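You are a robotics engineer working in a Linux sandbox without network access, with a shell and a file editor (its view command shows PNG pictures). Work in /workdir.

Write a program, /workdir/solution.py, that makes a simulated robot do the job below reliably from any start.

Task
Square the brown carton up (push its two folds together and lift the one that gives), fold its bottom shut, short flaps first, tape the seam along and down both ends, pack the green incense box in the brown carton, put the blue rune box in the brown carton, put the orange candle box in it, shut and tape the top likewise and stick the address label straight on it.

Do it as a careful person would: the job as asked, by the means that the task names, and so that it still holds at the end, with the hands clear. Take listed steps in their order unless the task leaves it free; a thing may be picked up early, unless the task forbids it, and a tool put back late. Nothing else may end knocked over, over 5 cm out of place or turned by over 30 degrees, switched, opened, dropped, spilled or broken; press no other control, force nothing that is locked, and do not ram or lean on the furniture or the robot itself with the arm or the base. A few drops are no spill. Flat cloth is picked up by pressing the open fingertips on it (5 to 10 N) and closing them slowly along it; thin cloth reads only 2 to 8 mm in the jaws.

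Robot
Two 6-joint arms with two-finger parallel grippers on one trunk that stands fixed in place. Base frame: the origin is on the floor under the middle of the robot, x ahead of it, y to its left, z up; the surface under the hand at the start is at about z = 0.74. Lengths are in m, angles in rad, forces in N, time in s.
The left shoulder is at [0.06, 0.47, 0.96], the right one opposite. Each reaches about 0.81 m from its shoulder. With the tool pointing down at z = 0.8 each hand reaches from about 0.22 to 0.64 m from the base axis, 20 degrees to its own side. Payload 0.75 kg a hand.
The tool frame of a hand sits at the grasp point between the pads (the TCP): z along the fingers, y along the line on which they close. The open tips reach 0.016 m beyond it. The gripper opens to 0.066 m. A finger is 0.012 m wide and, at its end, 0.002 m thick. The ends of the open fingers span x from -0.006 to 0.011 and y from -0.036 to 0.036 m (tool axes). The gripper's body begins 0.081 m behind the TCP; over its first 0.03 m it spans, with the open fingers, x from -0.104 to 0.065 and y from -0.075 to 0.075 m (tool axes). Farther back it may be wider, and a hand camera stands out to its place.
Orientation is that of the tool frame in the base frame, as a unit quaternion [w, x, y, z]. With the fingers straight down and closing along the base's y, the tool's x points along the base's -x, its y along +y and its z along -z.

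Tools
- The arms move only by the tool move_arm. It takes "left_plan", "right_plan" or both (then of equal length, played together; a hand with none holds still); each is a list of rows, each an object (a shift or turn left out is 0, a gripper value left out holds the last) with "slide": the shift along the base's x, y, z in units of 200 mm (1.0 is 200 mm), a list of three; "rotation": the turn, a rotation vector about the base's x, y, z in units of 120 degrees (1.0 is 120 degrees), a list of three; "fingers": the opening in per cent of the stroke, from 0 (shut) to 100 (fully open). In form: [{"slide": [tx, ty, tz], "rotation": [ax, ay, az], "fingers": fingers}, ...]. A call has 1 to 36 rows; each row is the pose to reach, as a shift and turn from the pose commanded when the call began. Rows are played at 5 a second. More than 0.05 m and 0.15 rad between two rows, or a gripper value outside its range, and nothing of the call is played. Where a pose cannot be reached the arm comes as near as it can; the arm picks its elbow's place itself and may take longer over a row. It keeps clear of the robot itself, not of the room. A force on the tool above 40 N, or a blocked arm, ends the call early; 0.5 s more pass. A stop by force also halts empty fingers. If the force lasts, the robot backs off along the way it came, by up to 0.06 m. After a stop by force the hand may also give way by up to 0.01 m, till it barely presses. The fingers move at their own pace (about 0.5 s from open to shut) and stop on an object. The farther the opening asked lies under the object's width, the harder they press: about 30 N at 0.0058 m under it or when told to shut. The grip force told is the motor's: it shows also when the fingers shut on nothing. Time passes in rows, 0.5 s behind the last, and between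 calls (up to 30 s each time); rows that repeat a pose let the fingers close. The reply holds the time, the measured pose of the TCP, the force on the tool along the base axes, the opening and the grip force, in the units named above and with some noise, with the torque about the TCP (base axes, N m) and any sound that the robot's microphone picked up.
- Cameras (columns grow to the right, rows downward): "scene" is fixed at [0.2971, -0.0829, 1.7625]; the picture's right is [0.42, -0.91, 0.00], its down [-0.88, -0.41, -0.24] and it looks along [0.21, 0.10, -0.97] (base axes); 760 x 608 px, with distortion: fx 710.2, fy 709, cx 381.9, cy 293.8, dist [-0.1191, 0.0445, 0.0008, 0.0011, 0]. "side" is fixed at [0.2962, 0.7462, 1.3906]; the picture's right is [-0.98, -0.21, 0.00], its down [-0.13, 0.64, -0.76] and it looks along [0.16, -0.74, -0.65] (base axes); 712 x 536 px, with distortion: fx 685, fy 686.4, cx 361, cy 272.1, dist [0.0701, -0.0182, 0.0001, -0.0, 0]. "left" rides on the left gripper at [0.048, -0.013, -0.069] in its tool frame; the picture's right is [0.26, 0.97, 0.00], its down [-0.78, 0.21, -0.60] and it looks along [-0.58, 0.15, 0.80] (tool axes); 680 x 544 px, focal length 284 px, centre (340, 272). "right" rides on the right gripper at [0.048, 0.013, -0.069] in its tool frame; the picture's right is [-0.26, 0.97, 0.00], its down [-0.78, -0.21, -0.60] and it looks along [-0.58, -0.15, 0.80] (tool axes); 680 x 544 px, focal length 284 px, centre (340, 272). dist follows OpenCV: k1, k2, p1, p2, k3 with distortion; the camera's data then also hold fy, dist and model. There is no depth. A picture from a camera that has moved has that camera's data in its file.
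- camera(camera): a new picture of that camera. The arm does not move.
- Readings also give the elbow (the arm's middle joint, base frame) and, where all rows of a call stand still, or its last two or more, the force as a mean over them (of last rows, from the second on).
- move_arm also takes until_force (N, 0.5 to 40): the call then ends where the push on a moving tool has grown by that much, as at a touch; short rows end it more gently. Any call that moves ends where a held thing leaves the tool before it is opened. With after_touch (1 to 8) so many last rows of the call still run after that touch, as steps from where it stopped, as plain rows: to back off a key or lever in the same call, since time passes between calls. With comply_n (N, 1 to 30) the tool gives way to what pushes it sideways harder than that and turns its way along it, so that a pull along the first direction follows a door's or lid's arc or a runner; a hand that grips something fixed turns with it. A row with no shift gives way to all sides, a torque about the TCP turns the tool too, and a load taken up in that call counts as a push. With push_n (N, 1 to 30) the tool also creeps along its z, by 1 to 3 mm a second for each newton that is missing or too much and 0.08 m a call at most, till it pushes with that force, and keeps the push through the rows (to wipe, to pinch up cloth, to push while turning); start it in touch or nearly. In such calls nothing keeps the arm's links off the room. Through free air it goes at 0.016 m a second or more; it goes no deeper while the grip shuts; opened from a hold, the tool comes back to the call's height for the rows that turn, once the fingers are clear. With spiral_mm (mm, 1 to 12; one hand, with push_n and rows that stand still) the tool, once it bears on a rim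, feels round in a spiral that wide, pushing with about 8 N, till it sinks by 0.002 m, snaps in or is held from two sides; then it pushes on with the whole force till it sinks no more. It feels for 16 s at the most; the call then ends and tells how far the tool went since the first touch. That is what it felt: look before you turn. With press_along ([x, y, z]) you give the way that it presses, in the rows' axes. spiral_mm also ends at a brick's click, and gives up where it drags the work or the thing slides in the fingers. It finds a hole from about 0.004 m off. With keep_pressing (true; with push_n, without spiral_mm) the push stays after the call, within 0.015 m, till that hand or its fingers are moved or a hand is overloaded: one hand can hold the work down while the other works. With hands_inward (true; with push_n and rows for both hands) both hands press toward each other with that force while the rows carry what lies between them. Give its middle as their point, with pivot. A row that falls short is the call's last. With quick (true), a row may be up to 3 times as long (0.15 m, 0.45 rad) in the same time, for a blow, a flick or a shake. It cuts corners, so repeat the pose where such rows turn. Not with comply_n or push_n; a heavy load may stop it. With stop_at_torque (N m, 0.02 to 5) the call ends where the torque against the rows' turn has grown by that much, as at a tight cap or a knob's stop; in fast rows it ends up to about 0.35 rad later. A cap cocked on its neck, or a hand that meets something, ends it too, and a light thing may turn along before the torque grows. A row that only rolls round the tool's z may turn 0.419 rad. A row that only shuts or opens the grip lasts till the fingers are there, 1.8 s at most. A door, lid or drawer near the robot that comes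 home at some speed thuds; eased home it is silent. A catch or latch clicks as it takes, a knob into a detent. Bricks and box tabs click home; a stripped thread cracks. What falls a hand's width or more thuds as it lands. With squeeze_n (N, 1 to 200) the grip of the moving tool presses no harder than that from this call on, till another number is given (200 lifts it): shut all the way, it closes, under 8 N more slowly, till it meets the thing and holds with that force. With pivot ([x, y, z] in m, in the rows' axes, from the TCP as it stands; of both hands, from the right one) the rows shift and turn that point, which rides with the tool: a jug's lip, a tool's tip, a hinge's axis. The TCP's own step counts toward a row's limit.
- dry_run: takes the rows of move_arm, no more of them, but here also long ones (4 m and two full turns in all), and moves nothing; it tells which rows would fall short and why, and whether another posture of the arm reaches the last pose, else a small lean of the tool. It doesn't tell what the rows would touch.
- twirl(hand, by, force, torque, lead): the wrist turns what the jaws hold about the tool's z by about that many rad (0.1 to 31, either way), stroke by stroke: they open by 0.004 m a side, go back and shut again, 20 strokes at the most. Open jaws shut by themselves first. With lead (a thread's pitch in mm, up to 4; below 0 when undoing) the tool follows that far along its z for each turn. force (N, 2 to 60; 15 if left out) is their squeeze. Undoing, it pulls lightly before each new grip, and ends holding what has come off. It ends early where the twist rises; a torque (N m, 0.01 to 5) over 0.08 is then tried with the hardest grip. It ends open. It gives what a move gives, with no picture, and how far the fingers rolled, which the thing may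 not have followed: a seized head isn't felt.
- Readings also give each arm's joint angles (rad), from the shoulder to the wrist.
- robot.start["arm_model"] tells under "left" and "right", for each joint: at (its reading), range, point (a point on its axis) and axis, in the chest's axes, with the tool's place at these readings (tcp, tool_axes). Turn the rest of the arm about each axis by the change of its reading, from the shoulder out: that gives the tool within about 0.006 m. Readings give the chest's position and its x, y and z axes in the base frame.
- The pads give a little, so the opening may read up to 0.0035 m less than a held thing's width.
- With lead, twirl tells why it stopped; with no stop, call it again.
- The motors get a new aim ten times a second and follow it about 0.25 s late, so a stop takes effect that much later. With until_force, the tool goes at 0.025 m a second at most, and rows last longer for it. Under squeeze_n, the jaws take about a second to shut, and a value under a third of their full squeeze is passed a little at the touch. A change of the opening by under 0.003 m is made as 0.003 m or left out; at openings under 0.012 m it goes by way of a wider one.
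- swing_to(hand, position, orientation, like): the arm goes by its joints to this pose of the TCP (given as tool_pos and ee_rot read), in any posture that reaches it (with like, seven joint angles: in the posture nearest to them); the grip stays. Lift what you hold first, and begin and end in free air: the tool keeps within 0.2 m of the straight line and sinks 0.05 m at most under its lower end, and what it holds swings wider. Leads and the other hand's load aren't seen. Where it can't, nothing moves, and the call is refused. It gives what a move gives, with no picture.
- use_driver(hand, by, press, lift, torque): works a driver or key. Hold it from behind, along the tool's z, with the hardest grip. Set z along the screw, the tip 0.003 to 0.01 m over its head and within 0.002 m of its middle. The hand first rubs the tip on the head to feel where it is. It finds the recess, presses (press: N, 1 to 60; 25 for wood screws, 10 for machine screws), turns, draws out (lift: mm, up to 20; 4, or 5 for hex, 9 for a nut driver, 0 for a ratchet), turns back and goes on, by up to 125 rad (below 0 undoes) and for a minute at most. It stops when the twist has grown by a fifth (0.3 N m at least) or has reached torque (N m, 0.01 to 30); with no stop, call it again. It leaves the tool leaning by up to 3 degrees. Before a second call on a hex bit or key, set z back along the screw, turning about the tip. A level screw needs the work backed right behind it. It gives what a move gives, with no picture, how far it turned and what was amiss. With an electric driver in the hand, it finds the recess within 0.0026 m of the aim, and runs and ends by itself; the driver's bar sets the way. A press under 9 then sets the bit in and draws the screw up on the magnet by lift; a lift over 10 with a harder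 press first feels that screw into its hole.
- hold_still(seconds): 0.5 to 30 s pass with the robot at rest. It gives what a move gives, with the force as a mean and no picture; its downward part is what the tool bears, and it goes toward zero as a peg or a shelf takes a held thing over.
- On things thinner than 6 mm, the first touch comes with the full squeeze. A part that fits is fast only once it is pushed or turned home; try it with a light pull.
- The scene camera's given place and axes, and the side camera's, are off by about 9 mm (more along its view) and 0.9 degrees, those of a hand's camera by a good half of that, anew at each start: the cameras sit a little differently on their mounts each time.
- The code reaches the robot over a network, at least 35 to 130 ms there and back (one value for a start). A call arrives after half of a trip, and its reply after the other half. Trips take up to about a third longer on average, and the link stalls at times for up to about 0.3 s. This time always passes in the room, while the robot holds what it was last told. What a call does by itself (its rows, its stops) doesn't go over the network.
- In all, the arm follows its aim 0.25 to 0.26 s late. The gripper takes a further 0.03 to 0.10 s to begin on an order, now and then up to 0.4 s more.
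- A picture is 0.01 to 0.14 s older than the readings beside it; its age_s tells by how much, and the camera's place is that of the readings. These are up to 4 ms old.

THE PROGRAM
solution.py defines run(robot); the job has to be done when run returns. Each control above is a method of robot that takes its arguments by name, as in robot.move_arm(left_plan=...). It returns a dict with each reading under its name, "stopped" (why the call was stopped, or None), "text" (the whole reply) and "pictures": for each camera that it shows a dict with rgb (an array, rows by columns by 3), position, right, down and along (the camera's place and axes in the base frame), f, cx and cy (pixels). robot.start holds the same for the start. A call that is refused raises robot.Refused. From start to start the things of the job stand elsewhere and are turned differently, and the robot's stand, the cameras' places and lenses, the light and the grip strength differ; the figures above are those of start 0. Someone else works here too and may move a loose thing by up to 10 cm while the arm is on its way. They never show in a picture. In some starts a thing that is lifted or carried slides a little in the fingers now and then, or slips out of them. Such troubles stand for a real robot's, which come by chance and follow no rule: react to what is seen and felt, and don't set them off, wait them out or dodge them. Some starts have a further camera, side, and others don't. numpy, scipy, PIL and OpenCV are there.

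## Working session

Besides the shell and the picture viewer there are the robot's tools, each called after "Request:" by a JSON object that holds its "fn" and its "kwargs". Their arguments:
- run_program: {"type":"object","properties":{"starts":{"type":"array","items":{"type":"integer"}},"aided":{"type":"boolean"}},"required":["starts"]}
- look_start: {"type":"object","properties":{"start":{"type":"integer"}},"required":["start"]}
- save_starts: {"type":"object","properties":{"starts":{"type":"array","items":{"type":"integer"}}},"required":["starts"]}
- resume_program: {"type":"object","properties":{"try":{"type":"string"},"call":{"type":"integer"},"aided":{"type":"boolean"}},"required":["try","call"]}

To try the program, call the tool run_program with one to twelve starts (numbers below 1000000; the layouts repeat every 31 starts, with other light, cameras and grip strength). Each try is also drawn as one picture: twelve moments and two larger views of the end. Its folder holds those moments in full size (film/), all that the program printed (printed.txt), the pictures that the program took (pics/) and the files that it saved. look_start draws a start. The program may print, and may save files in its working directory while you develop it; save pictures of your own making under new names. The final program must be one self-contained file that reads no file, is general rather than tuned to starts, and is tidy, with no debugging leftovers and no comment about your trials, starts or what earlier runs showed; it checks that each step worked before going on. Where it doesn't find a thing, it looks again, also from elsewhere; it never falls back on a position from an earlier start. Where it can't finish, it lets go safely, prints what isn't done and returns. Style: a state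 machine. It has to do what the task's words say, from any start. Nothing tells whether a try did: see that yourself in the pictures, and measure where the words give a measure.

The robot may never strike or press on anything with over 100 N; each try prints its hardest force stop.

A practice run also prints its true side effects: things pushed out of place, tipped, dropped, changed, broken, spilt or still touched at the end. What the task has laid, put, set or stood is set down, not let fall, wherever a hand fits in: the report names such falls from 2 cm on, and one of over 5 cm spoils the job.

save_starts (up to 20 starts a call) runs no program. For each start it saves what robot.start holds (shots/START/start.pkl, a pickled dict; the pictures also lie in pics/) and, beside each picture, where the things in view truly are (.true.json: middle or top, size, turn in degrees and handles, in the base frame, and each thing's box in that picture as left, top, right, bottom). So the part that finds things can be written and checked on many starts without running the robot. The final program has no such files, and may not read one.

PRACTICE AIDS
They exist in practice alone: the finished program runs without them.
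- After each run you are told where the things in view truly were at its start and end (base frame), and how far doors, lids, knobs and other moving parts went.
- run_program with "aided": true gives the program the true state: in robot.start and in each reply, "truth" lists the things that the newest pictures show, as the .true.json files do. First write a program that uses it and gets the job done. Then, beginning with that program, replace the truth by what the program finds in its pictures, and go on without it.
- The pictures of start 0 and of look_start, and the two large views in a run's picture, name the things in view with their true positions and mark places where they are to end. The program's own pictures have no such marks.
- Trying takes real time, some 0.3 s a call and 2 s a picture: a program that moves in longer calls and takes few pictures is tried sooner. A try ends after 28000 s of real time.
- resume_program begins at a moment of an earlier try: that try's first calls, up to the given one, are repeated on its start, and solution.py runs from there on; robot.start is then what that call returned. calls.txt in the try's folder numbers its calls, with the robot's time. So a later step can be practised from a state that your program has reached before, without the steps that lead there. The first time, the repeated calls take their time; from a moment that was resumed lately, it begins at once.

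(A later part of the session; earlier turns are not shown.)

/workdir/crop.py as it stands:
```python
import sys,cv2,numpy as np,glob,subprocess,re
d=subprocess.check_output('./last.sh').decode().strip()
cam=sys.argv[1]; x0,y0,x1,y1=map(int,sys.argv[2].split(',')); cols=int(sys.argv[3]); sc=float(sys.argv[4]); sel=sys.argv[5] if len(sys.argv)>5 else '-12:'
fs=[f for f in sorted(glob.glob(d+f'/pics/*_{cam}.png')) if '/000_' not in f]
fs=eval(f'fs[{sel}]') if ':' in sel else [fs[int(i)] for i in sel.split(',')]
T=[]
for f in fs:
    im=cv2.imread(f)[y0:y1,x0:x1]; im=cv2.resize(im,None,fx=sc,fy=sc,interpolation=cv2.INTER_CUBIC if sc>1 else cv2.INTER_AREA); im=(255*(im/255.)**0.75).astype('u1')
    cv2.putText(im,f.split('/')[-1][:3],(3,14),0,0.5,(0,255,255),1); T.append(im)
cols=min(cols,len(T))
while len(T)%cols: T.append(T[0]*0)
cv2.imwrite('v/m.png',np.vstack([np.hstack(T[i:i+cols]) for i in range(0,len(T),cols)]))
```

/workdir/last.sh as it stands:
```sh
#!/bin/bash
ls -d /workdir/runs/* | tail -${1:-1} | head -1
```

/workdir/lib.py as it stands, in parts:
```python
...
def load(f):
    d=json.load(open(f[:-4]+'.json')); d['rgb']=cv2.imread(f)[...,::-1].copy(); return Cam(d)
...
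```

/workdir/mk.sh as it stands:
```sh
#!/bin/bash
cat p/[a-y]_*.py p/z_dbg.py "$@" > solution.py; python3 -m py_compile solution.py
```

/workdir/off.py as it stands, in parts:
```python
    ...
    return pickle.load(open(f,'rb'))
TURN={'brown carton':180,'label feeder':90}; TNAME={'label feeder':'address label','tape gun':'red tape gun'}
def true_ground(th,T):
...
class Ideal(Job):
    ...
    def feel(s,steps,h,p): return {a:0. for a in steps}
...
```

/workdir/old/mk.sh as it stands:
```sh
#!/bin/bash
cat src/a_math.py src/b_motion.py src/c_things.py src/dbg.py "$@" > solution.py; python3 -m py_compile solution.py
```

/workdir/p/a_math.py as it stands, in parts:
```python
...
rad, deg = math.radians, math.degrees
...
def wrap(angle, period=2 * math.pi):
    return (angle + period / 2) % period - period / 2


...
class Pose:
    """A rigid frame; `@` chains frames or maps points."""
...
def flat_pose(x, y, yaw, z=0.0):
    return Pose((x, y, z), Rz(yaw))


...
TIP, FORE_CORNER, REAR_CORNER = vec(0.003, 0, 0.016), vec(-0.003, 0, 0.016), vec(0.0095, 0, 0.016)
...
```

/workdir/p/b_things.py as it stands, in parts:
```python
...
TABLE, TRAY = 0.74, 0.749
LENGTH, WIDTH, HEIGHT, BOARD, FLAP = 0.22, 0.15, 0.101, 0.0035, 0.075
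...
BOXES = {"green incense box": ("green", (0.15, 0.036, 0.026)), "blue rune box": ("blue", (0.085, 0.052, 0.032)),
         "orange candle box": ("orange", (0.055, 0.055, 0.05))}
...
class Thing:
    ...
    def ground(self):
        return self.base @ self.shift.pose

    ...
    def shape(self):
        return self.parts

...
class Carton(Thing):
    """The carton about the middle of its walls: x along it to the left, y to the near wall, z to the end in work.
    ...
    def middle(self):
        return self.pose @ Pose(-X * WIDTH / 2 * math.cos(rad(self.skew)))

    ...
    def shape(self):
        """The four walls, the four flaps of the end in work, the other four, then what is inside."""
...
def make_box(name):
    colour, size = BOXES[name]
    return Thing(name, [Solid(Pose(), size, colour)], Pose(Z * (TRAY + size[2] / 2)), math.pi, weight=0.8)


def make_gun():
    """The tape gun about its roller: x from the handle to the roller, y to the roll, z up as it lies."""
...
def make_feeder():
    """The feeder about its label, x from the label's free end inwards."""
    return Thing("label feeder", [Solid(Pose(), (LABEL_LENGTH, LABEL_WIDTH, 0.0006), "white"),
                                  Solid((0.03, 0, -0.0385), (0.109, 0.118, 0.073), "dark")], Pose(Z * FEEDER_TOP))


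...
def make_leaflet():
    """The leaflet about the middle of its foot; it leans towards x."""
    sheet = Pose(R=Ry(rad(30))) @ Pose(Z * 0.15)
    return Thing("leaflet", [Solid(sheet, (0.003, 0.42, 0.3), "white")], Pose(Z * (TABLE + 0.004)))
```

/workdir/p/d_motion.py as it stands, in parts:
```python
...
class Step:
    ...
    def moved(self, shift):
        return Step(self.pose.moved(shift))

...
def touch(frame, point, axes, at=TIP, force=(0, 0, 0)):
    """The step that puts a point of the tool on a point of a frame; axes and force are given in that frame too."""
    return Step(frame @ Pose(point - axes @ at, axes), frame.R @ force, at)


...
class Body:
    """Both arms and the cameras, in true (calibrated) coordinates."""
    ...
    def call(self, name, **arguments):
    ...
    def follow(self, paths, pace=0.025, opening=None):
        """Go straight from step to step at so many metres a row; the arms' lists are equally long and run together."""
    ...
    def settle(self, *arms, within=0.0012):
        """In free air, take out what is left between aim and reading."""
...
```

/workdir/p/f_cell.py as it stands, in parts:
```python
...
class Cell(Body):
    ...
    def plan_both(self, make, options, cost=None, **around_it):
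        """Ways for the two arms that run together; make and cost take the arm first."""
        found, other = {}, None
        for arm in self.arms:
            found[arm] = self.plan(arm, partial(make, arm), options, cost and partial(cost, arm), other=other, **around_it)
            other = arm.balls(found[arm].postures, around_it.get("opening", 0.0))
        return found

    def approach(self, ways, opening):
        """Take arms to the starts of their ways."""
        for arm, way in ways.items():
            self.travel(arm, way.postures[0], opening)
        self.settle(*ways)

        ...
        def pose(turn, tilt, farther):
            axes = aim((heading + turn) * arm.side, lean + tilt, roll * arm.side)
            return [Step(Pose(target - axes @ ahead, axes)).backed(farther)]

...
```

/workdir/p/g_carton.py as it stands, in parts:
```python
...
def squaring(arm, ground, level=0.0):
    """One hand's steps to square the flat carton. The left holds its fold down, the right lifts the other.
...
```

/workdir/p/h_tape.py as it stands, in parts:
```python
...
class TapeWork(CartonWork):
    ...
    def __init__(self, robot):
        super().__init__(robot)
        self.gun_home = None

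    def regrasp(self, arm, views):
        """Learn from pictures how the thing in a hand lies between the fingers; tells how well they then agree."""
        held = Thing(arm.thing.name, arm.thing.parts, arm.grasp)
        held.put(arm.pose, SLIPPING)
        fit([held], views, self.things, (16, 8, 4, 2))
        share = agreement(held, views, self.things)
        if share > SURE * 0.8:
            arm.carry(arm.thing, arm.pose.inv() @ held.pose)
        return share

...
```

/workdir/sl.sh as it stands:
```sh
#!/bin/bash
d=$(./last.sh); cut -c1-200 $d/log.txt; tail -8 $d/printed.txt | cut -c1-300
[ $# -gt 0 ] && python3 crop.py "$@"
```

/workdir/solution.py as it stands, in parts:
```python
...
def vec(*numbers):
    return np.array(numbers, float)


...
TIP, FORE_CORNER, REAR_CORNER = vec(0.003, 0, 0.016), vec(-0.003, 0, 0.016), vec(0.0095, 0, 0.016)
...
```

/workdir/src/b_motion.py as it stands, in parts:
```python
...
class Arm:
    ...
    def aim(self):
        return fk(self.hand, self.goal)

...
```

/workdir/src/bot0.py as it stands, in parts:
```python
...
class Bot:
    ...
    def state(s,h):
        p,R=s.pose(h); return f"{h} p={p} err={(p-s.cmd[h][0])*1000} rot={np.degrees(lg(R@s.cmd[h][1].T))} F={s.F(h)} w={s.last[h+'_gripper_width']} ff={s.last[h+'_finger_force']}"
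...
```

```bash
cd /workdir; cat > p/z_dbg.py <<'E'


# ---- debugging aids (development builds only)
import base64, io, pickle, time, traceback, zlib
np.set_printoptions(precision=4, suppress=True, linewidth=170)
_LOG = open('log.txt', 'w')
def log(*a): print(*a, file=_LOG); _LOG.flush()
REC, TRUTH, LIVE, CALL0, RESUME, OPT = [], {}, set(), [0], None, {'stop': None, 'side': False, 'hook': None}
def ncall(): return CALL0[0] + len(REC)
def _see(r):
    if 'truth' in r:
        LIVE.clear()
        for t in r['truth']: TRUTH[t['name']] = t; LIVE.add(t['name']); SEEN[t['name']] = ncall()
SEEN = {}
_call = Body.call
def _dcall(self, name, **kw):
    try: r = _call(self, name, **kw)
    except Trouble as e: REC.append((name, None, {})); log('  #%d' % ncall(), e); raise
    REC.append((name, kw.get('camera'), {k: v for k, v in r.items() if k not in ('pictures', 'text')}))
    _see(r)
    if r.get('stopped'): log('  #%d STOP' % ncall(), r['stopped'][:150])
    for k in r:
        if ('reach' in k or 'hear' in k) and r[k]: log('  #%d' % ncall(), k, r[k])
    return r
Body.call = _dcall
def tground(t, turn=0): return flat_pose(t['centre'][0], t['centre'][1], rad(t['yaw'] + turn))
def mm(v): return '(' + ','.join('%.0f' % (x * 1e3) for x in v) + ')'
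def true_carton(since=0):
    T = {n: t for n, t in TRUTH.items() if n.startswith('brown carton') and 'inside' not in n}; W = ['left', 'right', 'front', 'back']
    live = [n for n in T if SEEN[n] >= ncall() - since or n in LIVE]
    if len(live) < 3: return None
    walls = sorted([n for n in T if n.endswith('wall')], key=lambda n: -SEEN[n])
    th = 90 if not walls else 180 - T[walls[0]]['now'] if 'back' in walls[0] else T[walls[0]]['now']
    c, pts, fl = Carton(), {}, {}
    for end, s in (('bottom', 1), ('top', -1)):
        fl[end] = [T.get(f'brown carton {w} {end} flap', {'now': 0})['now'] for w in W]; c.form.value[:] = [th] + fl[end]; S = c.shape()
        for i, w in enumerate(W):
            pts['brown carton' if w == 'front' else f'brown carton {w} wall'] = S[i].pose.p; pts[f'brown carton {w} {end} flap'] = S[4 + i].pose.p * (1, 1, s)
    a, d = np.array([pts[n] for n in live]), np.array([T[n]['centre'] for n in live])
    R = Rotation.align_vectors(d - d.mean(0), a - a.mean(0))[0].as_matrix()
    return Pose(d.mean(0) - R @ a.mean(0), R) @ Pose(-X * WIDTH / 2 * math.cos(rad(th))), th, fl
def report(j, since=3):
    c = j.carton; s = f"M {mm(c.middle.p)} h{deg(c.ground.yaw):.0f} " + ' '.join('%.0f' % v for v in c.form.value); t = true_carton(since)
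    if t:
        P, th, fl = t; tilt = deg(math.acos(min(1, np.abs(P.R[2]).max()))); f = fl['top' if c.bottom_shut else 'bottom']; o = fl['bottom' if c.bottom_shut else 'top']
        if c.bottom_shut: f = [f[0], f[1], f[3], f[2]]
        s += f" | T d{mm(c.middle.p - P.p)} dh{deg(wrap(c.ground.yaw - P.yaw)):.1f} tilt{tilt:.0f} {th:.0f} " + ' '.join('%.0f' % v for v in f) + ' / ' + ' '.join('%.0f' % v for v in o)
    return s
def st(a): return f"{a.hand[0]} tip{mm(a.pose @ TIP)} err{mm(a.pose @ TIP - a.aim @ TIP)} w{a.width * 1e3:.1f}"
def _wrap(cls, name, after):
    f = getattr(cls, name)
    def g(self, *a, **k):
        r = f(self, *a, **k); after(self, r, *a, **k); return r
    setattr(cls, name, g)
SHARES = []
_wrap(Cell, 'track', lambda j, r, th, *a, **k: SHARES.append(r))
_wrap(Cell, 'confirm', lambda j, r, th, *a: NOTES.append('cf%.2f' % SHARES[-1]))
_wrap(Cell, 'watch', lambda j, r, **k: NOTES.append('w%.2f' % SHARES[-1]))
_wrap(Body, 'feel', lambda j, r, *a: NOTES.append('feel' + mm(r.values())))
_wrap(TapeWork, 'regrasp', lambda j, r, *a: NOTES.append('rg%.2f' % r))
NOTES = []
class _P(pickle.Pickler):
    def persistent_id(s, o):
        if o is s.robot: return 'robot'
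        if isinstance(o, type) and globals().get(o.__name__) is o and o.__module__ == Pose.__module__: return o.__name__
class _U(pickle.Unpickler):
    def persistent_load(s, n): return s.robot if n == 'robot' else globals()[n]
def checkpoint(j, name):
    with open('ck_%04d_%s.pkl' % (ncall(), name), 'wb') as f: p = _P(f, 4); p.robot = j.robot; p.dump((ncall(), j.__dict__, TRUTH, SEEN))
_do = Job.do
class Halt(BaseException): pass
def _ddo(self, state):
    if OPT['stop'] and OPT['stop'](self, state): checkpoint(self, state.name); raise Halt
    checkpoint(self, state.name); n = ncall(); NOTES.clear()
    try: _do(self, state)
    except Trouble as e:
        tb = traceback.extract_tb(e.__traceback__); log(f'{n} {state.name} TROUBLE #{ncall()} {e}', [f.name for f in tb[1:] if f.name not in ('g', 'do', '<lambda>')][-3:], *NOTES, 'last%.2f' % (SHARES or [0])[-1], report(self)); raise
    log(f'{n} {state.name}', *NOTES, report(self))
Job.do = _ddo
def side(j):
    try: j.call('camera', camera='side')
    except Trouble: j.call('camera', camera='scene')
def restore(robot):
    u = _U(io.BytesIO(zlib.decompress(base64.b64decode(RESUME)))); u.robot = robot; n, d, T, S = u.load(); CALL0[0] = n; TRUTH.update(T); SEEN.update(S)
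    class Blank:
        start = None
    j = Job.__new__(Job); keep = Body.__init__; Body.__init__ = lambda s, r: None; Job.__init__(j, robot); Body.__init__ = keep; j.__dict__.update(d)
    for old, new in zip([j.gun, j.feeder, j.leaflet] + j.boxes, [make_gun(), make_feeder(), make_leaflet()] + [make_box(n) for n in BOXES]): old.parts = new.parts
    return j
def run(robot):
    _see(robot.start); j = restore(robot) if RESUME else Job(robot)
    try: (OPT['hook'] or Job.run)(j)
    except Halt: pass
    except Exception: log(traceback.format_exc())
    finally: checkpoint(j, 'END'); pickle.dump(({k: v for k, v in robot.start.items() if k not in ('pictures', 'text')}, REC), open('rec.pkl', 'wb')); log('calls', ncall(), 'cpu %.0f' % time.process_time())
E
cat > res.sh <<'E'
#!/bin/bash
# res.sh RUN CALL [python lines]: build a solution that goes on from a checkpoint
f=$(ls runs/$1*/ck_$(printf %04d $2)_*.pkl | head -1); echo $f
python3 -c "
import sys,zlib,base64; print('RESUME =',repr(base64.b64encode(zlib.compress(open('$f','rb').read())).decode()))" > v/res.py
shift; shift; for l in "$@"; do if [ -f "$l" ]; then cat "$l"; else echo "$l"; fi; done >> v/res.py
./mk.sh v/res.py
E
chmod +x res.sh; echo "OPT['stop']=lambda j,s: j.visits[State.RECOVER]>1 or s is State.TAKE_GUN" > v/o.py; ./mk.sh v/o.py
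```

```text
(no output)
```

Request:
{"fn": "run_program", "kwargs": {"starts": [6], "aided": true}}

```text
start 6: the program ran to its end; ended at 294 s after 166 calls; force stops 0; side effects: none; picture: runs/065_start6/film.png
truly, at the start (base frame, m): brown carton middle [0.465, 0.035, 0.742], turned -90.0 degrees; green incense box middle [0.488, 0.293, 0.762], turned -78.0 degrees; brown carton inside top [0.42, 0.035, 0.818], turned -90.0 degrees; blue rune box middle [0.417, -0.432, 0.765], turned -78.0 degrees; orange candle box middle [0.508, -0.388, 0.774], turned -67.0 degrees; address label middle [0.622, 0.315, 0.824], turned -81.0 degrees; brown carton back bottom flap middle [0.376, -0.115, 0.751], turned to 0.0 degrees (shut 90.0, open 0.0); brown carton left bottom flap middle [0.38, 0.07, 0.748], turned to 0.0 degrees (shut 90.0, open 0.0); brown carton front bottom flap middle [0.376, 0.035, 0.742], turned to 0.0 degrees (shut 90.0, open 0.0); brown carton back wall middle [0.465, -0.115, 0.751], turned to 178.0 degrees (shut 90.0, open 0.0); brown carton left wall middle [0.465, 0.07, 0.748], turned to 2.0 degrees (shut 90.0, open 0.0); brown carton left top flap middle [0.55, 0.07, 0.748], turned to 0.0 degrees (shut 90.0, open 0.0); brown carton back top flap middle [0.554, -0.115, 0.751], turned to 0.0 degrees (shut 90.0, open 0.0); brown carton front top flap middle [0.554, 0.035, 0.742], turned to 0.0 degrees (shut 90.0, open 0.0); order board middle [0.587, 0.309, 0.744], turned -81.0 degrees
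truly, at the end (base frame, m): brown carton middle [0.354, 0.0, 0.866], turned -91.0 degrees; green incense box middle [0.488, 0.293, 0.762], turned -78.0 degrees; brown carton inside top [0.43, -0.002, 0.911], turned -91.0 degrees; blue rune box middle [0.417, -0.432, 0.765], turned -78.0 degrees; orange candle box middle [0.508, -0.388, 0.774], turned -67.0 degrees; address label middle [0.622, 0.315, 0.824], turned -81.0 degrees; brown carton left bottom flap middle [0.431, 0.07, 0.926], turned to 70.4 degrees (shut 90.0, open 0.0); brown carton right bottom flap middle [0.43, -0.082, 0.926], turned to 69.7 degrees (shut 90.0, open 0.0); brown carton front bottom flap middle [0.353, 0.0, 0.955], turned to -1.2 degrees (shut 90.0, open 0.0); brown carton left wall middle [0.433, 0.106, 0.866], turned to 87.4 degrees (shut 90.0, open 0.0); brown carton right wall middle [0.428, -0.117, 0.866], turned to 87.4 degrees (shut 90.0, open 0.0); brown carton back bottom flap middle [0.508, -0.011, 0.955], turned to -1.4 degrees (shut 90.0, open 0.0); brown carton left top flap middle [0.433, 0.106, 0.782], turned to -0.2 degrees (shut 90.0, open 0.0); brown carton right top flap middle [0.427, -0.117, 0.782], turned to 0.6 degrees (shut 90.0, open 0.0); brown carton back wall middle [0.507, -0.011, 0.866], turned to 92.6 degrees (shut 90.0, open 0.0); brown carton front top flap middle [0.354, 0.0, 0.778], turned to 1.0 degrees (shut 90.0, open 0.0)
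truly, parts that move: brown carton back bottom flap turns from 90 (shut) to 0 (open) degrees: 0 at the start, -1.4 to 0.4 on the way, -1.4 at the end; brown carton left bottom flap turns from 90 (shut) to 0 (open) degrees: 0 at the start, -22 to 70.4 on the way, 70.4 at the end; brown carton front bottom flap turns from 90 (shut) to 0 (open) degrees: 0 at the start, -1.2 to 1.3 on the way, -1.2 at the end; brown carton back wall turns from 90 (shut) to 0 (open) degrees: 178 at the start, 49 to 178 on the way, 92.6 at the end; brown carton left wall turns from 90 (shut) to 0 (open) degrees: 2 at the start, 2 to 131 on the way, 87.4 at the end; brown carton left top flap turns from 90 (shut) to 0 (open) degrees: 0 at the start, -0.2 to 0 on the way, -0.2 at the end; brown carton back top flap turns from 90 (shut) to 0 (open) degrees: 0 at the start, -0.2 to 1.5 on the way, 1.5 at the end; brown carton front top flap turns from 90 (shut) to 0 (open) degrees: 0 at the start, 0 to 1.4 on the way, 1 at the end
Trouble as I tried to square the carton: stopped in row 15 (right hand): the arm was blocked (hand on something outside); the commanded pose is now the measured one
Trouble as I tried to fold the long flaps: the left arm has no way to do this
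```

```bash
cd /workdir; ./sl.sh
```

```text
0 SURVEY M (465,-38,818) h90 2 0 0 0 0 | T d(-0,3,-0) dh-0.1 tilt0 2 0 -0 0 0 / 0 -0 0 0
50 LINE_UP cf0.90 w1.00 M (466,-67,818) h89 2 0 0 0 0 | T d(-1,3,-0) dh-0.1 tilt0 2 0 -0 0 0 / 0 -0 0 0
  #83 STOP stopped in row 15 (right hand): the arm was blocked (hand on something outside); the commanded pose is now the measured one
64 SQUARE TROUBLE #83 stopped in row 15 (right hand): the arm was blocked (hand on something outside); the commanded pose is now the measured one ['follow', 'play', 'check'] cf0.89 feel(1,-0) last0.89
83 RECOVER w0.98 M (514,-51,818) h84 2 0 0 -5 1 | T d(0,3,-0) dh-0.1 tilt0 2 0 0 0 0 / -0 1 1 -0
90 LINE_UP cf0.91 w0.99 M (465,-70,818) h90 2 0 0 -5 1 | T d(-0,2,-0) dh-0.2 tilt0 2 0 0 0 0 / -0 1 0 -0
104 SQUARE cf0.88 feel(1,-0) w0.97 M (466,-67,818) h90 79 0 0 -5 1 | T d(-0,3,-0) dh-0.2 tilt0 79 0 0 0 0 / -0 1 0 -0
130 STAND cf0.81 w0.98 M (430,-3,866) h88 87 -8 -7 -2 0 | T d(1,4,-0) dh-0.1 tilt0 87 -8 -6 1 0 / -0 1 1 -0
152 SHORT_FLAPS cf0.95 w0.96 M (431,-2,866) h89 87 71 70 -2 0 | T d(1,3,0) dh0.1 tilt0 87 70 70 -1 -1 / -0 1 1 2
166 LONG_FLAPS TROUBLE #166 the left arm has no way to do this ['fold_long_flaps', 'plan'] last0.96 M (431,-2,866) h89 87 71 70 -2 0 | T d(1,3,0) dh0.1 tilt0 87 70 70 -1 -1 / -0 1 1 2
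calls 166 cpu 43
Trouble as I tried to square the carton: stopped in row 15 (right hand): the arm was blocked (hand on something outside); the commanded pose is now the measured one
Trouble as I tried to fold the long flaps: the left arm has no way to do this
```

```bash
cd /workdir; cat > rd.py <<'E'
import pickle,sys,glob,numpy as np
d=glob.glob(f'/workdir/runs/{sys.argv[1]}*')[0]; s,rec=pickle.load(open(d+'/rec.pkl','rb')); n0=len(open(d+'/calls.txt').read().strip().split('\n'))-len(rec)
for i in range(int(sys.argv[2]),int(sys.argv[3])+1):
    name,cam,r=rec[i-1-n0]
    if 'left_tool_pos' in r: print(i,'%.0f'%r['time'],*[f"| {h[0]} {np.round(np.array(r[h+'_tool_pos'])*1e3).astype(int)} F{np.round(r[h+'_wrist_force']).astype(int)} w{r[h+'_gripper_width']*1e3:.1f}" for h in (sys.argv[4:] or ('left','right'))])
    else: print(i,name,cam)
E
python3 rd.py 065 74 83; python3 rd.py 065 113 124; ls runs/065*/film runs/065*/pics | head -40 | tr '\n' ' '
```

```text
74 133 | l [470 137 767] F[ 1 -2  2] w0.0 | r [ 465 -274  766] F[2 0 2] w0.0
75 134 | l [472 139 768] F[-8  4  2] w0.0 | r [ 467 -273  767] F[-6 -2  1] w0.0
76 135 | l [473 139 762] F[-12   8  15] w0.0 | r [ 468 -273  759] F[-12  -4  16] w0.0
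77 136 | l [473 139 762] F[ 4 -3 -3] w0.0 | r [ 467 -275  762] F[ 3  1 -5] w0.0
78 137 | l [473 140 762] F[ 8 -6 -5] w0.0 | r [ 469 -274  764] F[ 4  2 -4] w0.0
79 138 | l [473 140 762] F[ 9 -5 -4] w0.0 | r [ 469 -274  764] F[2 1 2] w0.0
80 138 | l [473 140 763] F[ 7 -6 -4] w0.0 | r [ 465 -275  761] F[1 1 1] w0.0
81 140 | l [474 136 762] F[-10  11   9] w0.0 | r [ 465 -262  760] F[-6 -3  3] w0.0
82 148 | l [484 127 764] F[ 3 10  2] w0.0 | r [ 478 -241  881] F[ -1 -14   0] w0.0
83 151 | l [500 130 765] F[-1  1  1] w0.0 | r [ 500 -235  906] F[6 2 1] w0.0
113 196 | l [473 133 773] F[-1  1  3] w0.0 | r [ 469 -274  768] F[-4 -1  2] w0.0
114 196 | l [467 137 766] F[2 0 2] w0.0 | r [ 465 -276  766] F[ 8  3 -5] w0.0
115 197 | l [469 136 767] F[ 0  1 -5] w0.0 | r [ 468 -275  768] F[-2 -1 -3] w0.0
116 198 | l [470 136 768] F[ 2  0 -4] w0.0 | r [ 469 -276  768] F[ 7  3 -4] w0.0
117 200 | l [470 135 762] F[-11   9  18] w0.0 | r [ 467 -277  759] F[-10  -4  16] w0.0
118 200 | l [469 136 762] F[ 7 -5 -4] w0.0 | r [ 467 -278  763] F[ 7  2 -5] w0.0
119 201 | l [470 135 763] F[ 8 -4 -4] w0.0 | r [ 466 -277  763] F[-7 -2  3] w0.0
120 202 | l [470 135 763] F[ 8 -6 -4] w0.0 | r [ 468 -276  762] F[-6 -3  3] w0.0
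121 203 | l [471 132 762] F[-10   8   4] w0.0 | r [ 469 -265  762] F[-7 -3  2] w0.0
122 211 | l [473 108 765] F[ 4  0 -2] w0.0 | r [ 472 -220  883] F[ 0 -4 -4] w0.0
123 219 | l [478  32 903] F[ 0  2 -5] w0.0 | r [ 472 -166  910] F[8 3 2] w0.0
124 227 | l [477 111 790] F[ 6 -5 -6] w0.0 | r [ 471 -215  938] F[ 0  0 -4] w0.0
runs/065_start6/film: 00_0s.png 01_21s.png 02_39s.png 03_68s.png 04_104s.png 05_121s.png 06_138s.png 07_170s.png 08_194s.png 09_232s.png 10_266s.png 11_294s.png  runs/065_start6/pics: 000_left.json 000_left.png 000_right.json 000_right.png 000_scene.json 000_scene.png 000_side.json 000_side.png 006_scene.json 006_scene.png 009_left.json 009_left.png 011_left.json 011_left.png 013_left.json 013_left.png 016_left.json 016_left.png 018_left.json 018_left.png 021_left.json 021_left.png 024_left.json 024_left.png 026_left.json 
```

```bash
cd /workdir; cat > v/x1.py <<'E'
def hook(j):
    L,R=j.arms; c=j.carton; table=c.ground.moved(Z*TABLE)
    ways=j.plan_both(lambda arm: squaring(arm,c.ground),[()],moving=[c]); j.approach(ways,0)
    lv=j.feel({a:squaring(a,c.ground)[1] for a in j.arms},TABLE,REAR_CORNER); log(lv.values())
    def sk(): side(j); t=true_carton(0); return '%.1f/%.0f'%(t[1],deg(math.acos(min(1,np.abs(t[0].R[2]).max()))))
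    for zr,zl,lift in((5,0,10),(7,0,10),(9,0,10),(11,0,10),(7,3,10),(7,6,10),(9,6,10),(3.5,0,10),(7,0,0)):
        def at(F,up=0,out=0): return {R:[touch(table,vec(-0.2615-out,0,(zr+up)*1e-3+lv[R]),aim(0,18),FORE_CORNER,X*F)],L:[touch(table,vec(0.11+out,0,0.0034+zl*1e-3+lv[L]),aim(180,16),FORE_CORNER,-X*F-Z*(3 if zl==0 and out==0 else 0))]}
        j.follow(at(0,0,0.012)); j.settle(L,R,within=0.0006); j.follow(at(0),0.003); j.follow(at(6)); s=f'zr {zr} zl {zl} real {mm([(a.pose@FORE_CORNER)[2]-TABLE-lv[a] for a in (R,L)])} '+sk()
        for F in(8,11,14,17,20):
            j.follow(at(F,lift),0.003); r=sk(); s+=f' {F}:{r}'
            if float(r.split('/')[0])>7: break
        j.follow(at(5,lift)); j.follow(at(5,-2),0.003); j.follow(at(0,0)); j.follow(at(0,0,0.012),0.005); log(s,'back',sk())
        P=true_carton(0)[0]; table=flat_pose(P.p[0],P.p[1]+0.075+0.003,P.yaw,TABLE)
OPT['hook']=hook
E
./res.sh 065 104 v/x1.py
```

```text
runs/065_start6/ck_0104_SQUARE.pkl
```

Request:
{"fn": "resume_program", "kwargs": {"try": "runs/065_start6", "call": 104, "aided": true}}

```text
start 6: the program ran to its end; ended at 304 s after 145 calls; force stops 0; side effects: tape board was pushed out of place; order carton back is still touched; tape board is still touched; order candle is still touched; picture: runs/066_start6/film.png
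truly, at the start (base frame, m): brown carton middle [0.465, 0.035, 0.742], turned -90.0 degrees; green incense box middle [0.488, 0.293, 0.762], turned -78.0 degrees; brown carton inside top [0.42, 0.035, 0.818], turned -90.0 degrees; blue rune box middle [0.417, -0.432, 0.765], turned -78.0 degrees; orange candle box middle [0.508, -0.388, 0.774], turned -67.0 degrees; address label middle [0.622, 0.315, 0.824], turned -81.0 degrees; brown carton back bottom flap middle [0.376, -0.115, 0.751], turned to 0.0 degrees (shut 90.0, open 0.0); brown carton left bottom flap middle [0.38, 0.07, 0.748], turned to 0.0 degrees (shut 90.0, open 0.0); brown carton front bottom flap middle [0.376, 0.035, 0.742], turned to 0.0 degrees (shut 90.0, open 0.0); brown carton back wall middle [0.465, -0.115, 0.751], turned to 178.0 degrees (shut 90.0, open 0.0); brown carton left wall middle [0.465, 0.07, 0.748], turned to 2.0 degrees (shut 90.0, open 0.0); brown carton left top flap middle [0.55, 0.07, 0.748], turned to 0.0 degrees (shut 90.0, open 0.0); brown carton back top flap middle [0.554, -0.115, 0.751], turned to 0.0 degrees (shut 90.0, open 0.0); brown carton front top flap middle [0.554, 0.035, 0.742], turned to 0.0 degrees (shut 90.0, open 0.0); order board middle [0.587, 0.309, 0.744], turned -81.0 degrees
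truly, at the end (base frame, m): green incense box middle [0.488, 0.293, 0.762], turned -78.0 degrees; brown carton inside top [0.513, -0.121, 0.822], turned -83.0 degrees; blue rune box middle [0.46, -0.452, 0.765], turned -88.0 degrees; orange candle box middle [0.563, -0.435, 0.774], turned -79.0 degrees; address label middle [0.622, 0.315, 0.824], turned -81.0 degrees; brown carton back wall middle [0.576, -0.261, 0.749], turned to 178.0 degrees (shut 90.0, open 0.0); brown carton left wall middle [0.553, -0.078, 0.753], turned to 2.0 degrees (shut 90.0, open 0.0); brown carton left bottom flap middle [0.469, -0.089, 0.753], turned to 0.4 degrees (shut 90.0, open 0.0); brown carton back bottom flap middle [0.488, -0.273, 0.749], turned to 0.3 degrees (shut 90.0, open 0.0); tape gun board middle [0.588, -0.507, 0.744], turned -83.0 degrees; brown carton back top flap middle [0.664, -0.25, 0.75], turned to -0.2 degrees (shut 90.0, open 0.0); brown carton left top flap middle [0.637, -0.067, 0.753], turned to -0.1 degrees (shut 90.0, open 0.0); brown carton front bottom flap middle [0.469, -0.124, 0.746], turned to -0.1 degrees (shut 90.0, open 0.0); brown carton front top flap middle [0.645, -0.101, 0.746], turned to 0.5 degrees (shut 90.0, open 0.0); red tape gun middle [0.594, -0.566, 0.778], turned 17.0 degrees; order board middle [0.587, 0.309, 0.744], turned -81.0 degrees
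truly, parts that move: brown carton back bottom flap turns from 90 (shut) to 0 (open) degrees: 0 at the start, 0 to 0.4 on the way, 0.3 at the end; brown carton left bottom flap turns from 90 (shut) to 0 (open) degrees: 0 at the start, 0 to 0.5 on the way, 0.4 at the end; brown carton front bottom flap turns from 90 (shut) to 0 (open) degrees: 0 at the start, -0.1 to 0.3 on the way, -0.1 at the end; brown carton back wall turns from 90 (shut) to 0 (open) degrees: 178 at the start, 174.4 to 178 on the way, 178 at the end; brown carton left wall turns from 90 (shut) to 0 (open) degrees: 2 at the start, 2 to 5.6 on the way, 2 at the end; brown carton left top flap turns from 90 (shut) to 0 (open) degrees: 0 at the start, -0.2 to 0 on the way, -0.1 at the end; brown carton back top flap turns from 90 (shut) to 0 (open) degrees: 0 at the start, -0.2 to 0 on the way, -0.2 at the end; brown carton front top flap turns from 90 (shut) to 0 (open) degrees: 0 at the start, 0 to 0.6 on the way, 0.5 at the end
```

```bash
cd /workdir; ./sl.sh
```

```text
dict_values([np.float64(0.0012762040635501126), np.float64(-0.0006201654526325484)])
zr 5 zl 0 real (4,3) 2.0/0 8:2.0/2 11:2.0/2 14:2.0/2 17:2.0/2 20:2.0/2 back 2.0/0
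zr 7 zl 0 real (7,4) 2.0/0 8:2.0/1 11:3.1/1 14:5.4/0 17:5.5/0 20:5.6/0 back 2.0/0
zr 9 zl 0 real (9,4) 2.0/0 8:2.0/1 11:2.5/1 14:5.1/0 17:5.2/0 20:5.3/0 back 2.0/0
zr 11 zl 0 real (14,3) 2.0/0 8:2.0/0 11:2.0/0 14:2.0/0 17:2.0/0 20:2.0/0 back 2.0/2
zr 7 zl 3 real (11,7) 2.0/2 8:2.0/2 11:2.0/2 14:2.0/2 17:2.0/2 20:2.0/2 back 2.0/2
zr 7 zl 6 real (12,12) 2.0/2 8:2.0/2 11:2.0/2 14:2.0/2 17:2.0/2 20:2.0/2 back 2.0/2
Traceback (most recent call last):
  File "solution.py", line 2192, in run
    try: (OPT['hook'] or Job.run)(j)
         ~~~~~~~~~~~~~~~~~~~~~~~~^^^
  File "solution.py", line 2204, in hook
    j.follow(at(0,0,0.012)); j.settle(L,R,within=0.0006); j.follow(at(0),0.003); j.follow(at(6)); s=f'zr {zr} zl {zl} real {mm([(a.pose@FORE_CORNER)[2]-TABLE-lv[a] for a in (R,L)])} '+sk()
                                                          ~~~~~~~~^^^^^^^^^^^^^
  File "solution.py", line 914, in follow
    raise Trouble(f"the {arm.hand} arm cannot follow its path")
<run_path>.Trouble: the left arm cannot follow its path

calls 249 cpu 2
```

```bash
cd /workdir && ls && wc -l p/*.py && cat mk.sh res.sh sl.sh show.sh ed.py && cat p/a_*.py
```

```text
__pycache__
an1.py
an10.py
an11.py
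an12.py
an2.py
an3.py
an4.py
an5.py
an6.py
an7.py
an8.py
an9.py
core.py
crop.py
ed.py
ex
last.sh
lib.py
mk.sh
mosaic.py
off.py
old
p
pics
rd.py
res.sh
runs
sent.py
shots
show.sh
sl.sh
solution.py
src
start0
t1.py
t2.py
t3.py
t4.py
t5.py
t6.py
t7.py
t8.py
t8b.py
t9.py
v
   235 p/a_math.py
   207 p/b_things.py
   287 p/c_sight.py
   231 p/d_motion.py
    92 p/e_plan.py
   261 p/f_cell.py
   318 p/g_carton.py
   211 p/h_tape.py
   122 p/i_pack.py
   136 p/j_job.py
    95 p/z_dbg.py
  2195 total
#!/bin/bash
cat p/[a-y]_*.py p/z_dbg.py "$@" > solution.py; python3 -m py_compile solution.py
#!/bin/bash
# res.sh RUN CALL [python lines]: build a solution that goes on from a checkpoint
f=$(ls runs/$1*/ck_$(printf %04d $2)_*.pkl | head -1); echo $f
python3 -c "
import sys,zlib,base64; print('RESUME =',repr(base64.b64encode(zlib.compress(open('$f','rb').read())).decode()))" > v/res.py
shift; shift; for l in "$@"; do if [ -f "$l" ]; then cat "$l"; else echo "$l"; fi; done >> v/res.py
./mk.sh v/res.py
#!/bin/bash
d=$(./last.sh); cut -c1-200 $d/log.txt; tail -8 $d/printed.txt | cut -c1-300
[ $# -gt 0 ] && python3 crop.py "$@"
#!/bin/bash
# show.sh [cols] [scale] [grep]
d=$(./last.sh); cut -c1-220 $d/log.txt; cat $d/printed.txt | tail -8 | cut -c1-300
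python3 mosaic.py v/m.png ${1:-4} ${2:-0.6} $(ls $d/pics/*.png | grep -v /000_ | grep -E "${3:-.}" | tail -${4:-12})
def sub(f,a,b):
    f='/workdir/p/'+[x for x in __import__('os').listdir('/workdir/p') if x.startswith(f)][0]
    s=open(f).read(); assert s.count(a)==1,(f,a,s.count(a)); open(f,'w').write(s.replace(a,b))
def between(f,a,b,new):
    """replace from the start of a up to the start of b"""
    f='/workdir/p/'+[x for x in __import__('os').listdir('/workdir/p') if x.startswith(f)][0]
    s=open(f).read(); assert s.count(a)==1,(f,a,s.count(a)); i=s.index(a); j=s.index(b,i+1) if b else len(s); open(f,'w').write(s[:i]+new+s[j:])
"""Erect a carton, tape it, pack three boxes, shut it and label it, with two soft arms."""

import itertools
import math
from collections import Counter
from enum import Enum
from functools import partial

import cv2
import numpy as np
from scipy.spatial.transform import Rotation

X, Y, Z = np.eye(3)
rad, deg = math.radians, math.degrees


class Trouble(Exception):
    """A step did not turn out as it should."""


# ------------------------------------------------------------------ geometry

def vec(*numbers):
    return np.array(numbers, float)


def norm(v):
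    return float(np.linalg.norm(v))


def unit(v):
    return v / np.maximum(np.linalg.norm(v, axis=-1, keepdims=True), 1e-12)


def wrap(angle, period=2 * math.pi):
    return (angle + period / 2) % period - period / 2


def ramp(start, end, step):
    """Values from start (left out) to end, at most a step apart."""
    return np.linspace(start, end, max(1, math.ceil(abs(end - start) / step)) + 1)[1:]


def rv(v):
    """Rotation matrix of a rotation vector."""
    return cv2.Rodrigues(np.array(v, float))[0]


def lg(R):
    """Rotation vector of a rotation matrix."""
    w = vec(R[2, 1] - R[1, 2], R[0, 2] - R[2, 0], R[1, 0] - R[0, 1]) / 2
    s, c = norm(w), (R[0, 0] + R[1, 1] + R[2, 2] - 1) / 2
    if c < -0.9:
        return Rotation.from_matrix(R).as_rotvec()
    return w if s < 1e-9 else w * (math.atan2(s, c) / s)


def spin(axis, angle):
    """Rotation matrix, or matrices, about a coordinate axis."""
    i, j, R = (axis + 1) % 3, (axis + 2) % 3, np.zeros(np.shape(angle) + (3, 3))
    c, s = np.cos(angle), np.sin(angle)
    R[..., axis, axis], R[..., i, i], R[..., j, j], R[..., j, i], R[..., i, j] = 1, c, c, s, -s
    return R


def Rx(angle):
    return spin(0, angle)


def Ry(angle):
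    return spin(1, angle)


def Rz(angle):
    return spin(2, angle)


def from_quat(q):
    return Rotation.from_quat(np.roll(q, -1)).as_matrix()


def to_quat(R):
    return np.roll(Rotation.from_matrix(R).as_quat(), 1).tolist()


class Pose:
    """A rigid frame; `@` chains frames or maps points."""

    def __init__(self, p=(0, 0, 0), R=None):
        self.p = np.array(p, float)
        self.R = np.eye(3) if R is None else R

    def __matmul__(self, other):
        if isinstance(other, Pose):
            return Pose(self.p + self.R @ other.p, self.R @ other.R)
        return np.asarray(other, float) @ self.R.T + self.p

    def inv(self):
        return Pose(-self.R.T @ self.p, self.R.T)

    def moved(self, shift):
        return Pose(self.p + shift, self.R)

    def backed(self, distance):
        return self.moved(-self.R[:, 2] * distance)

    def toward(self, other, t):
        return Pose(self.p + (other.p - self.p) * t, rv(lg(other.R @ self.R.T) * t) @ self.R)

    def gap(self, other):
        return norm(other.p - self.p), norm(lg(other.R @ self.R.T))

    @property
    def yaw(self):
        return math.atan2(self.R[1, 0], self.R[0, 0])


def flat_pose(x, y, yaw, z=0.0):
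    return Pose((x, y, z), Rz(yaw))


def aim(heading, lean, roll=0.0):
    """Tool axes (angles in degrees): fingers down, leant so that they point towards the heading."""
    return Rz(rad(heading)) @ Ry(rad(180 - lean)) @ Rz(rad(roll))


class Guess:
    """Numbers to be estimated: what is expected, how far off that may be (0: fixed) and the best value so far."""

    def __init__(self, expected, spread):
        self.expected, self.spread = np.array(expected, float), np.array(spread, float)
        self.value = self.expected.copy()

    @property
    def pose(self):
        return Pose(self.value[:3], rv(self.value[3:]))


# ------------------------------------------------------------------ arm model

UPPER_ARM, FOREARM, HAND_LENGTH, ELBOW_BEND = 0.30594, 0.3, 0.1997, 0.1974
LIMITS = np.array([[-3.054, 3.054], [-1.815, 1.2217], [0.035, 3.107],
                   [-3.054, 3.054], [-1.8326, 2.199], [-3.054, 3.054]])
RANGE = np.array([[-1.2, 1.75], [-0.7, 1.19], [0.47, 2.9],          # the part of the limits that plans may use
                  [-3.0, 3.0], [-1.79, 2.15], [-3.0, 3.0]])
STRAIGHT_WRIST = 0.2                                                # tool paths keep the wrist bent by more than this
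STIFFNESS = vec(78, 340, 320, 48, 110, 25)
STROKE = 0.066
TIP, FORE_CORNER, REAR_CORNER = vec(0.003, 0, 0.016), vec(-0.003, 0, 0.016), vec(0.0095, 0, 0.016)

# The hand as balls (x, y, z, radius; tool frame). A finger's y counts from its pad.
FINGER_BALLS = np.array([(x, r, z, r) for z, r, across in (
    (13.5, 2.5, (-1, 7)), (5, 3.5, (-3.5, 9)), (-5, 5, (-6, 10)), (-17, 7.5, (-8, 11)), (-33, 10.5, (-11, 12)),
    (-52, 14, (-14, 14)), (-72, 15, (-8, 8))) for x in across]) / 1000
HAND_BALLS = np.array([(0, y, -97, 18) for y in (-60, -30, 0, 30, 60)] + [
    (53, 0, -83, 17), (32, 0, -97, 12), (-82, 0, -118, 28), (-45, 0, -118, 18), (0, 0, -125, 32), (0, 0, -162, 31),
    (0, 0, -200, 37)]) / 1000
FINGERTIPS = 20         # so many of an arm's first balls make up the fingers' free ends


class Limb:
    """The geometry of the left arm (side 1) or the right one (side -1)."""

    def __init__(self, side):
        self.side, self.mounting = side, Guess(np.zeros(3), (0.004, 0.0025, 0.0025))

    @property
    def shoulder(self):
        return vec(0.06, 0.47 * self.side, 0.96) + self.mounting.value

    def chain(self, q):
        """For one posture or many: the tool's pose, the elbow, the wrist and the joints' axes."""
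        m = -self.side
        R = Rz(m * q[..., 0]) @ Ry(q[..., 1] + ELBOW_BEND)
        elbow, pitch = self.shoulder + R[..., 2] * UPPER_ARM, R[..., 1]
        R = R @ Ry(q[..., 2] - ELBOW_BEND)
        wrist, fore = elbow + R[..., 2] * FOREARM, R[..., 2]
        R = R @ Rz(m * q[..., 3])
        nod = R[..., 1]
        R = R @ Ry(q[..., 4]) @ Rz(m * q[..., 5])
        return Pose(wrist + R[..., 2] * HAND_LENGTH, R), elbow, wrist, (m * Z, pitch, pitch, m * fore, nod, m * R[..., 2])

    def fk(self, q):
        return self.chain(q)[0]

    def jacobian(self, q):
        tool, elbow, wrist, axes = self.chain(q)
        points = np.array([self.shoulder] * 2 + [elbow] + [wrist] * 3)
        return tool, np.vstack([np.cross(axes, tool.p - points).T, np.transpose(axes)])

    def ik(self, poses, bend):
        """Postures for these poses with the wrist bent one way (1) or the other (-1); too far gives a straight elbow."""
        m, R = -self.side, np.array([pose.R for pose in poses])
        w = np.array([pose.p for pose in poses]) - R[..., 2] * HAND_LENGTH - self.shoulder
        c = ((w * w).sum(-1) - UPPER_ARM ** 2 - FOREARM ** 2) / (2 * UPPER_ARM * FOREARM)
        waist, elbow = np.arctan2(w[:, 1], w[:, 0]), np.arccos(np.clip(c, -1, 1))
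        lift = (np.arctan2(np.hypot(w[:, 0], w[:, 1]), w[:, 2])
                - np.arctan2(FOREARM * np.sin(elbow), UPPER_ARM + FOREARM * np.cos(elbow)))
        M = bend * np.swapaxes(Rz(waist) @ Ry(lift + elbow), 1, 2) @ R
        return np.column_stack([m * waist, lift - ELBOW_BEND, elbow + ELBOW_BEND - np.maximum(c - 1, 0),
                                m * np.arctan2(M[:, 1, 2], M[:, 0, 2]), bend * np.arccos(np.clip(bend * M[:, 2, 2], -1, 1)),
                                m * np.arctan2(M[:, 2, 1], -M[:, 2, 0])])

    def sag_and_friction(self, q):
        """How far a joint's command has to lead its reading: against gravity, and against friction."""
        tool, elbow, wrist, axes = self.chain(q)
        base, along = self.shoulder, tool.R[:, 2]
        links = [(0.8, base + (elbow - base) * 0.7), (0.32, elbow + (wrist - elbow) * 0.35),
                 (0.41, elbow + (wrist - elbow) * 0.8), (0.1, wrist + along * 0.04),
                 (0.55, wrist + along * 0.1 - tool.R[:, 0] * 0.01)]
        torque, mass, moment = np.zeros(6), 0.0, np.zeros(3)
        for j, pivot in zip(range(5, 0, -1), (wrist, wrist, wrist, elbow, base)):
            mass, moment = mass + links[j - 1][0], moment + links[j - 1][0] * links[j - 1][1]
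            lever = moment - mass * pivot
            torque[j] = 9.81 * (lever[0] * axes[j][1] - lever[1] * axes[j][0])
        sag = vec(0, -1.85, 0.9, 0, -1.0, 0) - vec(0, 2.85, 2.9, 16, 7, 0) * torque
        return sag * 1e-3, vec(4.9, 4.0 + 1.2 * abs(torque[1]), 8.5, 4.3, 3.2, 7.5) * 1e-3

    def cover(self, postures, opening, held=None):
        """Middles (posture, ball, 3) and radii of the balls that cover the arm and what it holds."""
        fingers = [(FINGER_BALLS + vec(0, opening / 2, 0, 0)) * vec(1, side, 1, 1) for side in (1, -1)]
        own = np.vstack([np.stack(fingers, 1).reshape(-1, 4), HAND_BALLS] + ([] if held is None else [held]))
        tool, elbow, wrist, _ = self.chain(postures)
        links = [wrist + (elbow - wrist) * t for t in np.linspace(0.15, 1, 7)]
        links += [elbow + (self.shoulder - elbow) * t for t in (0.2, 0.4, 0.6)]
        middles = np.concatenate([tool.p[:, None] + own[:, :3] @ np.swapaxes(tool.R, 1, 2), np.stack(links, 1)], 1)
        return middles, np.r_[own[:, 3], 0.04, 0.04, 0.034, 0.03, 0.03, 0.035, 0.05, 0.05, 0.05, 0.05]


def ease(postures):
    """How far a run of postures stays from what an arm cannot do (rad); below 0 it cannot follow it."""
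    if len(postures) > 1 and np.abs(np.diff(postures, axis=0)).max() > 2.5:
        return -1.0
    return float(min((postures - RANGE[:, 0]).min(), (RANGE[:, 1] - postures).min(),
                     np.abs(postures[:, 4]).min() - STRAIGHT_WRIST))
```

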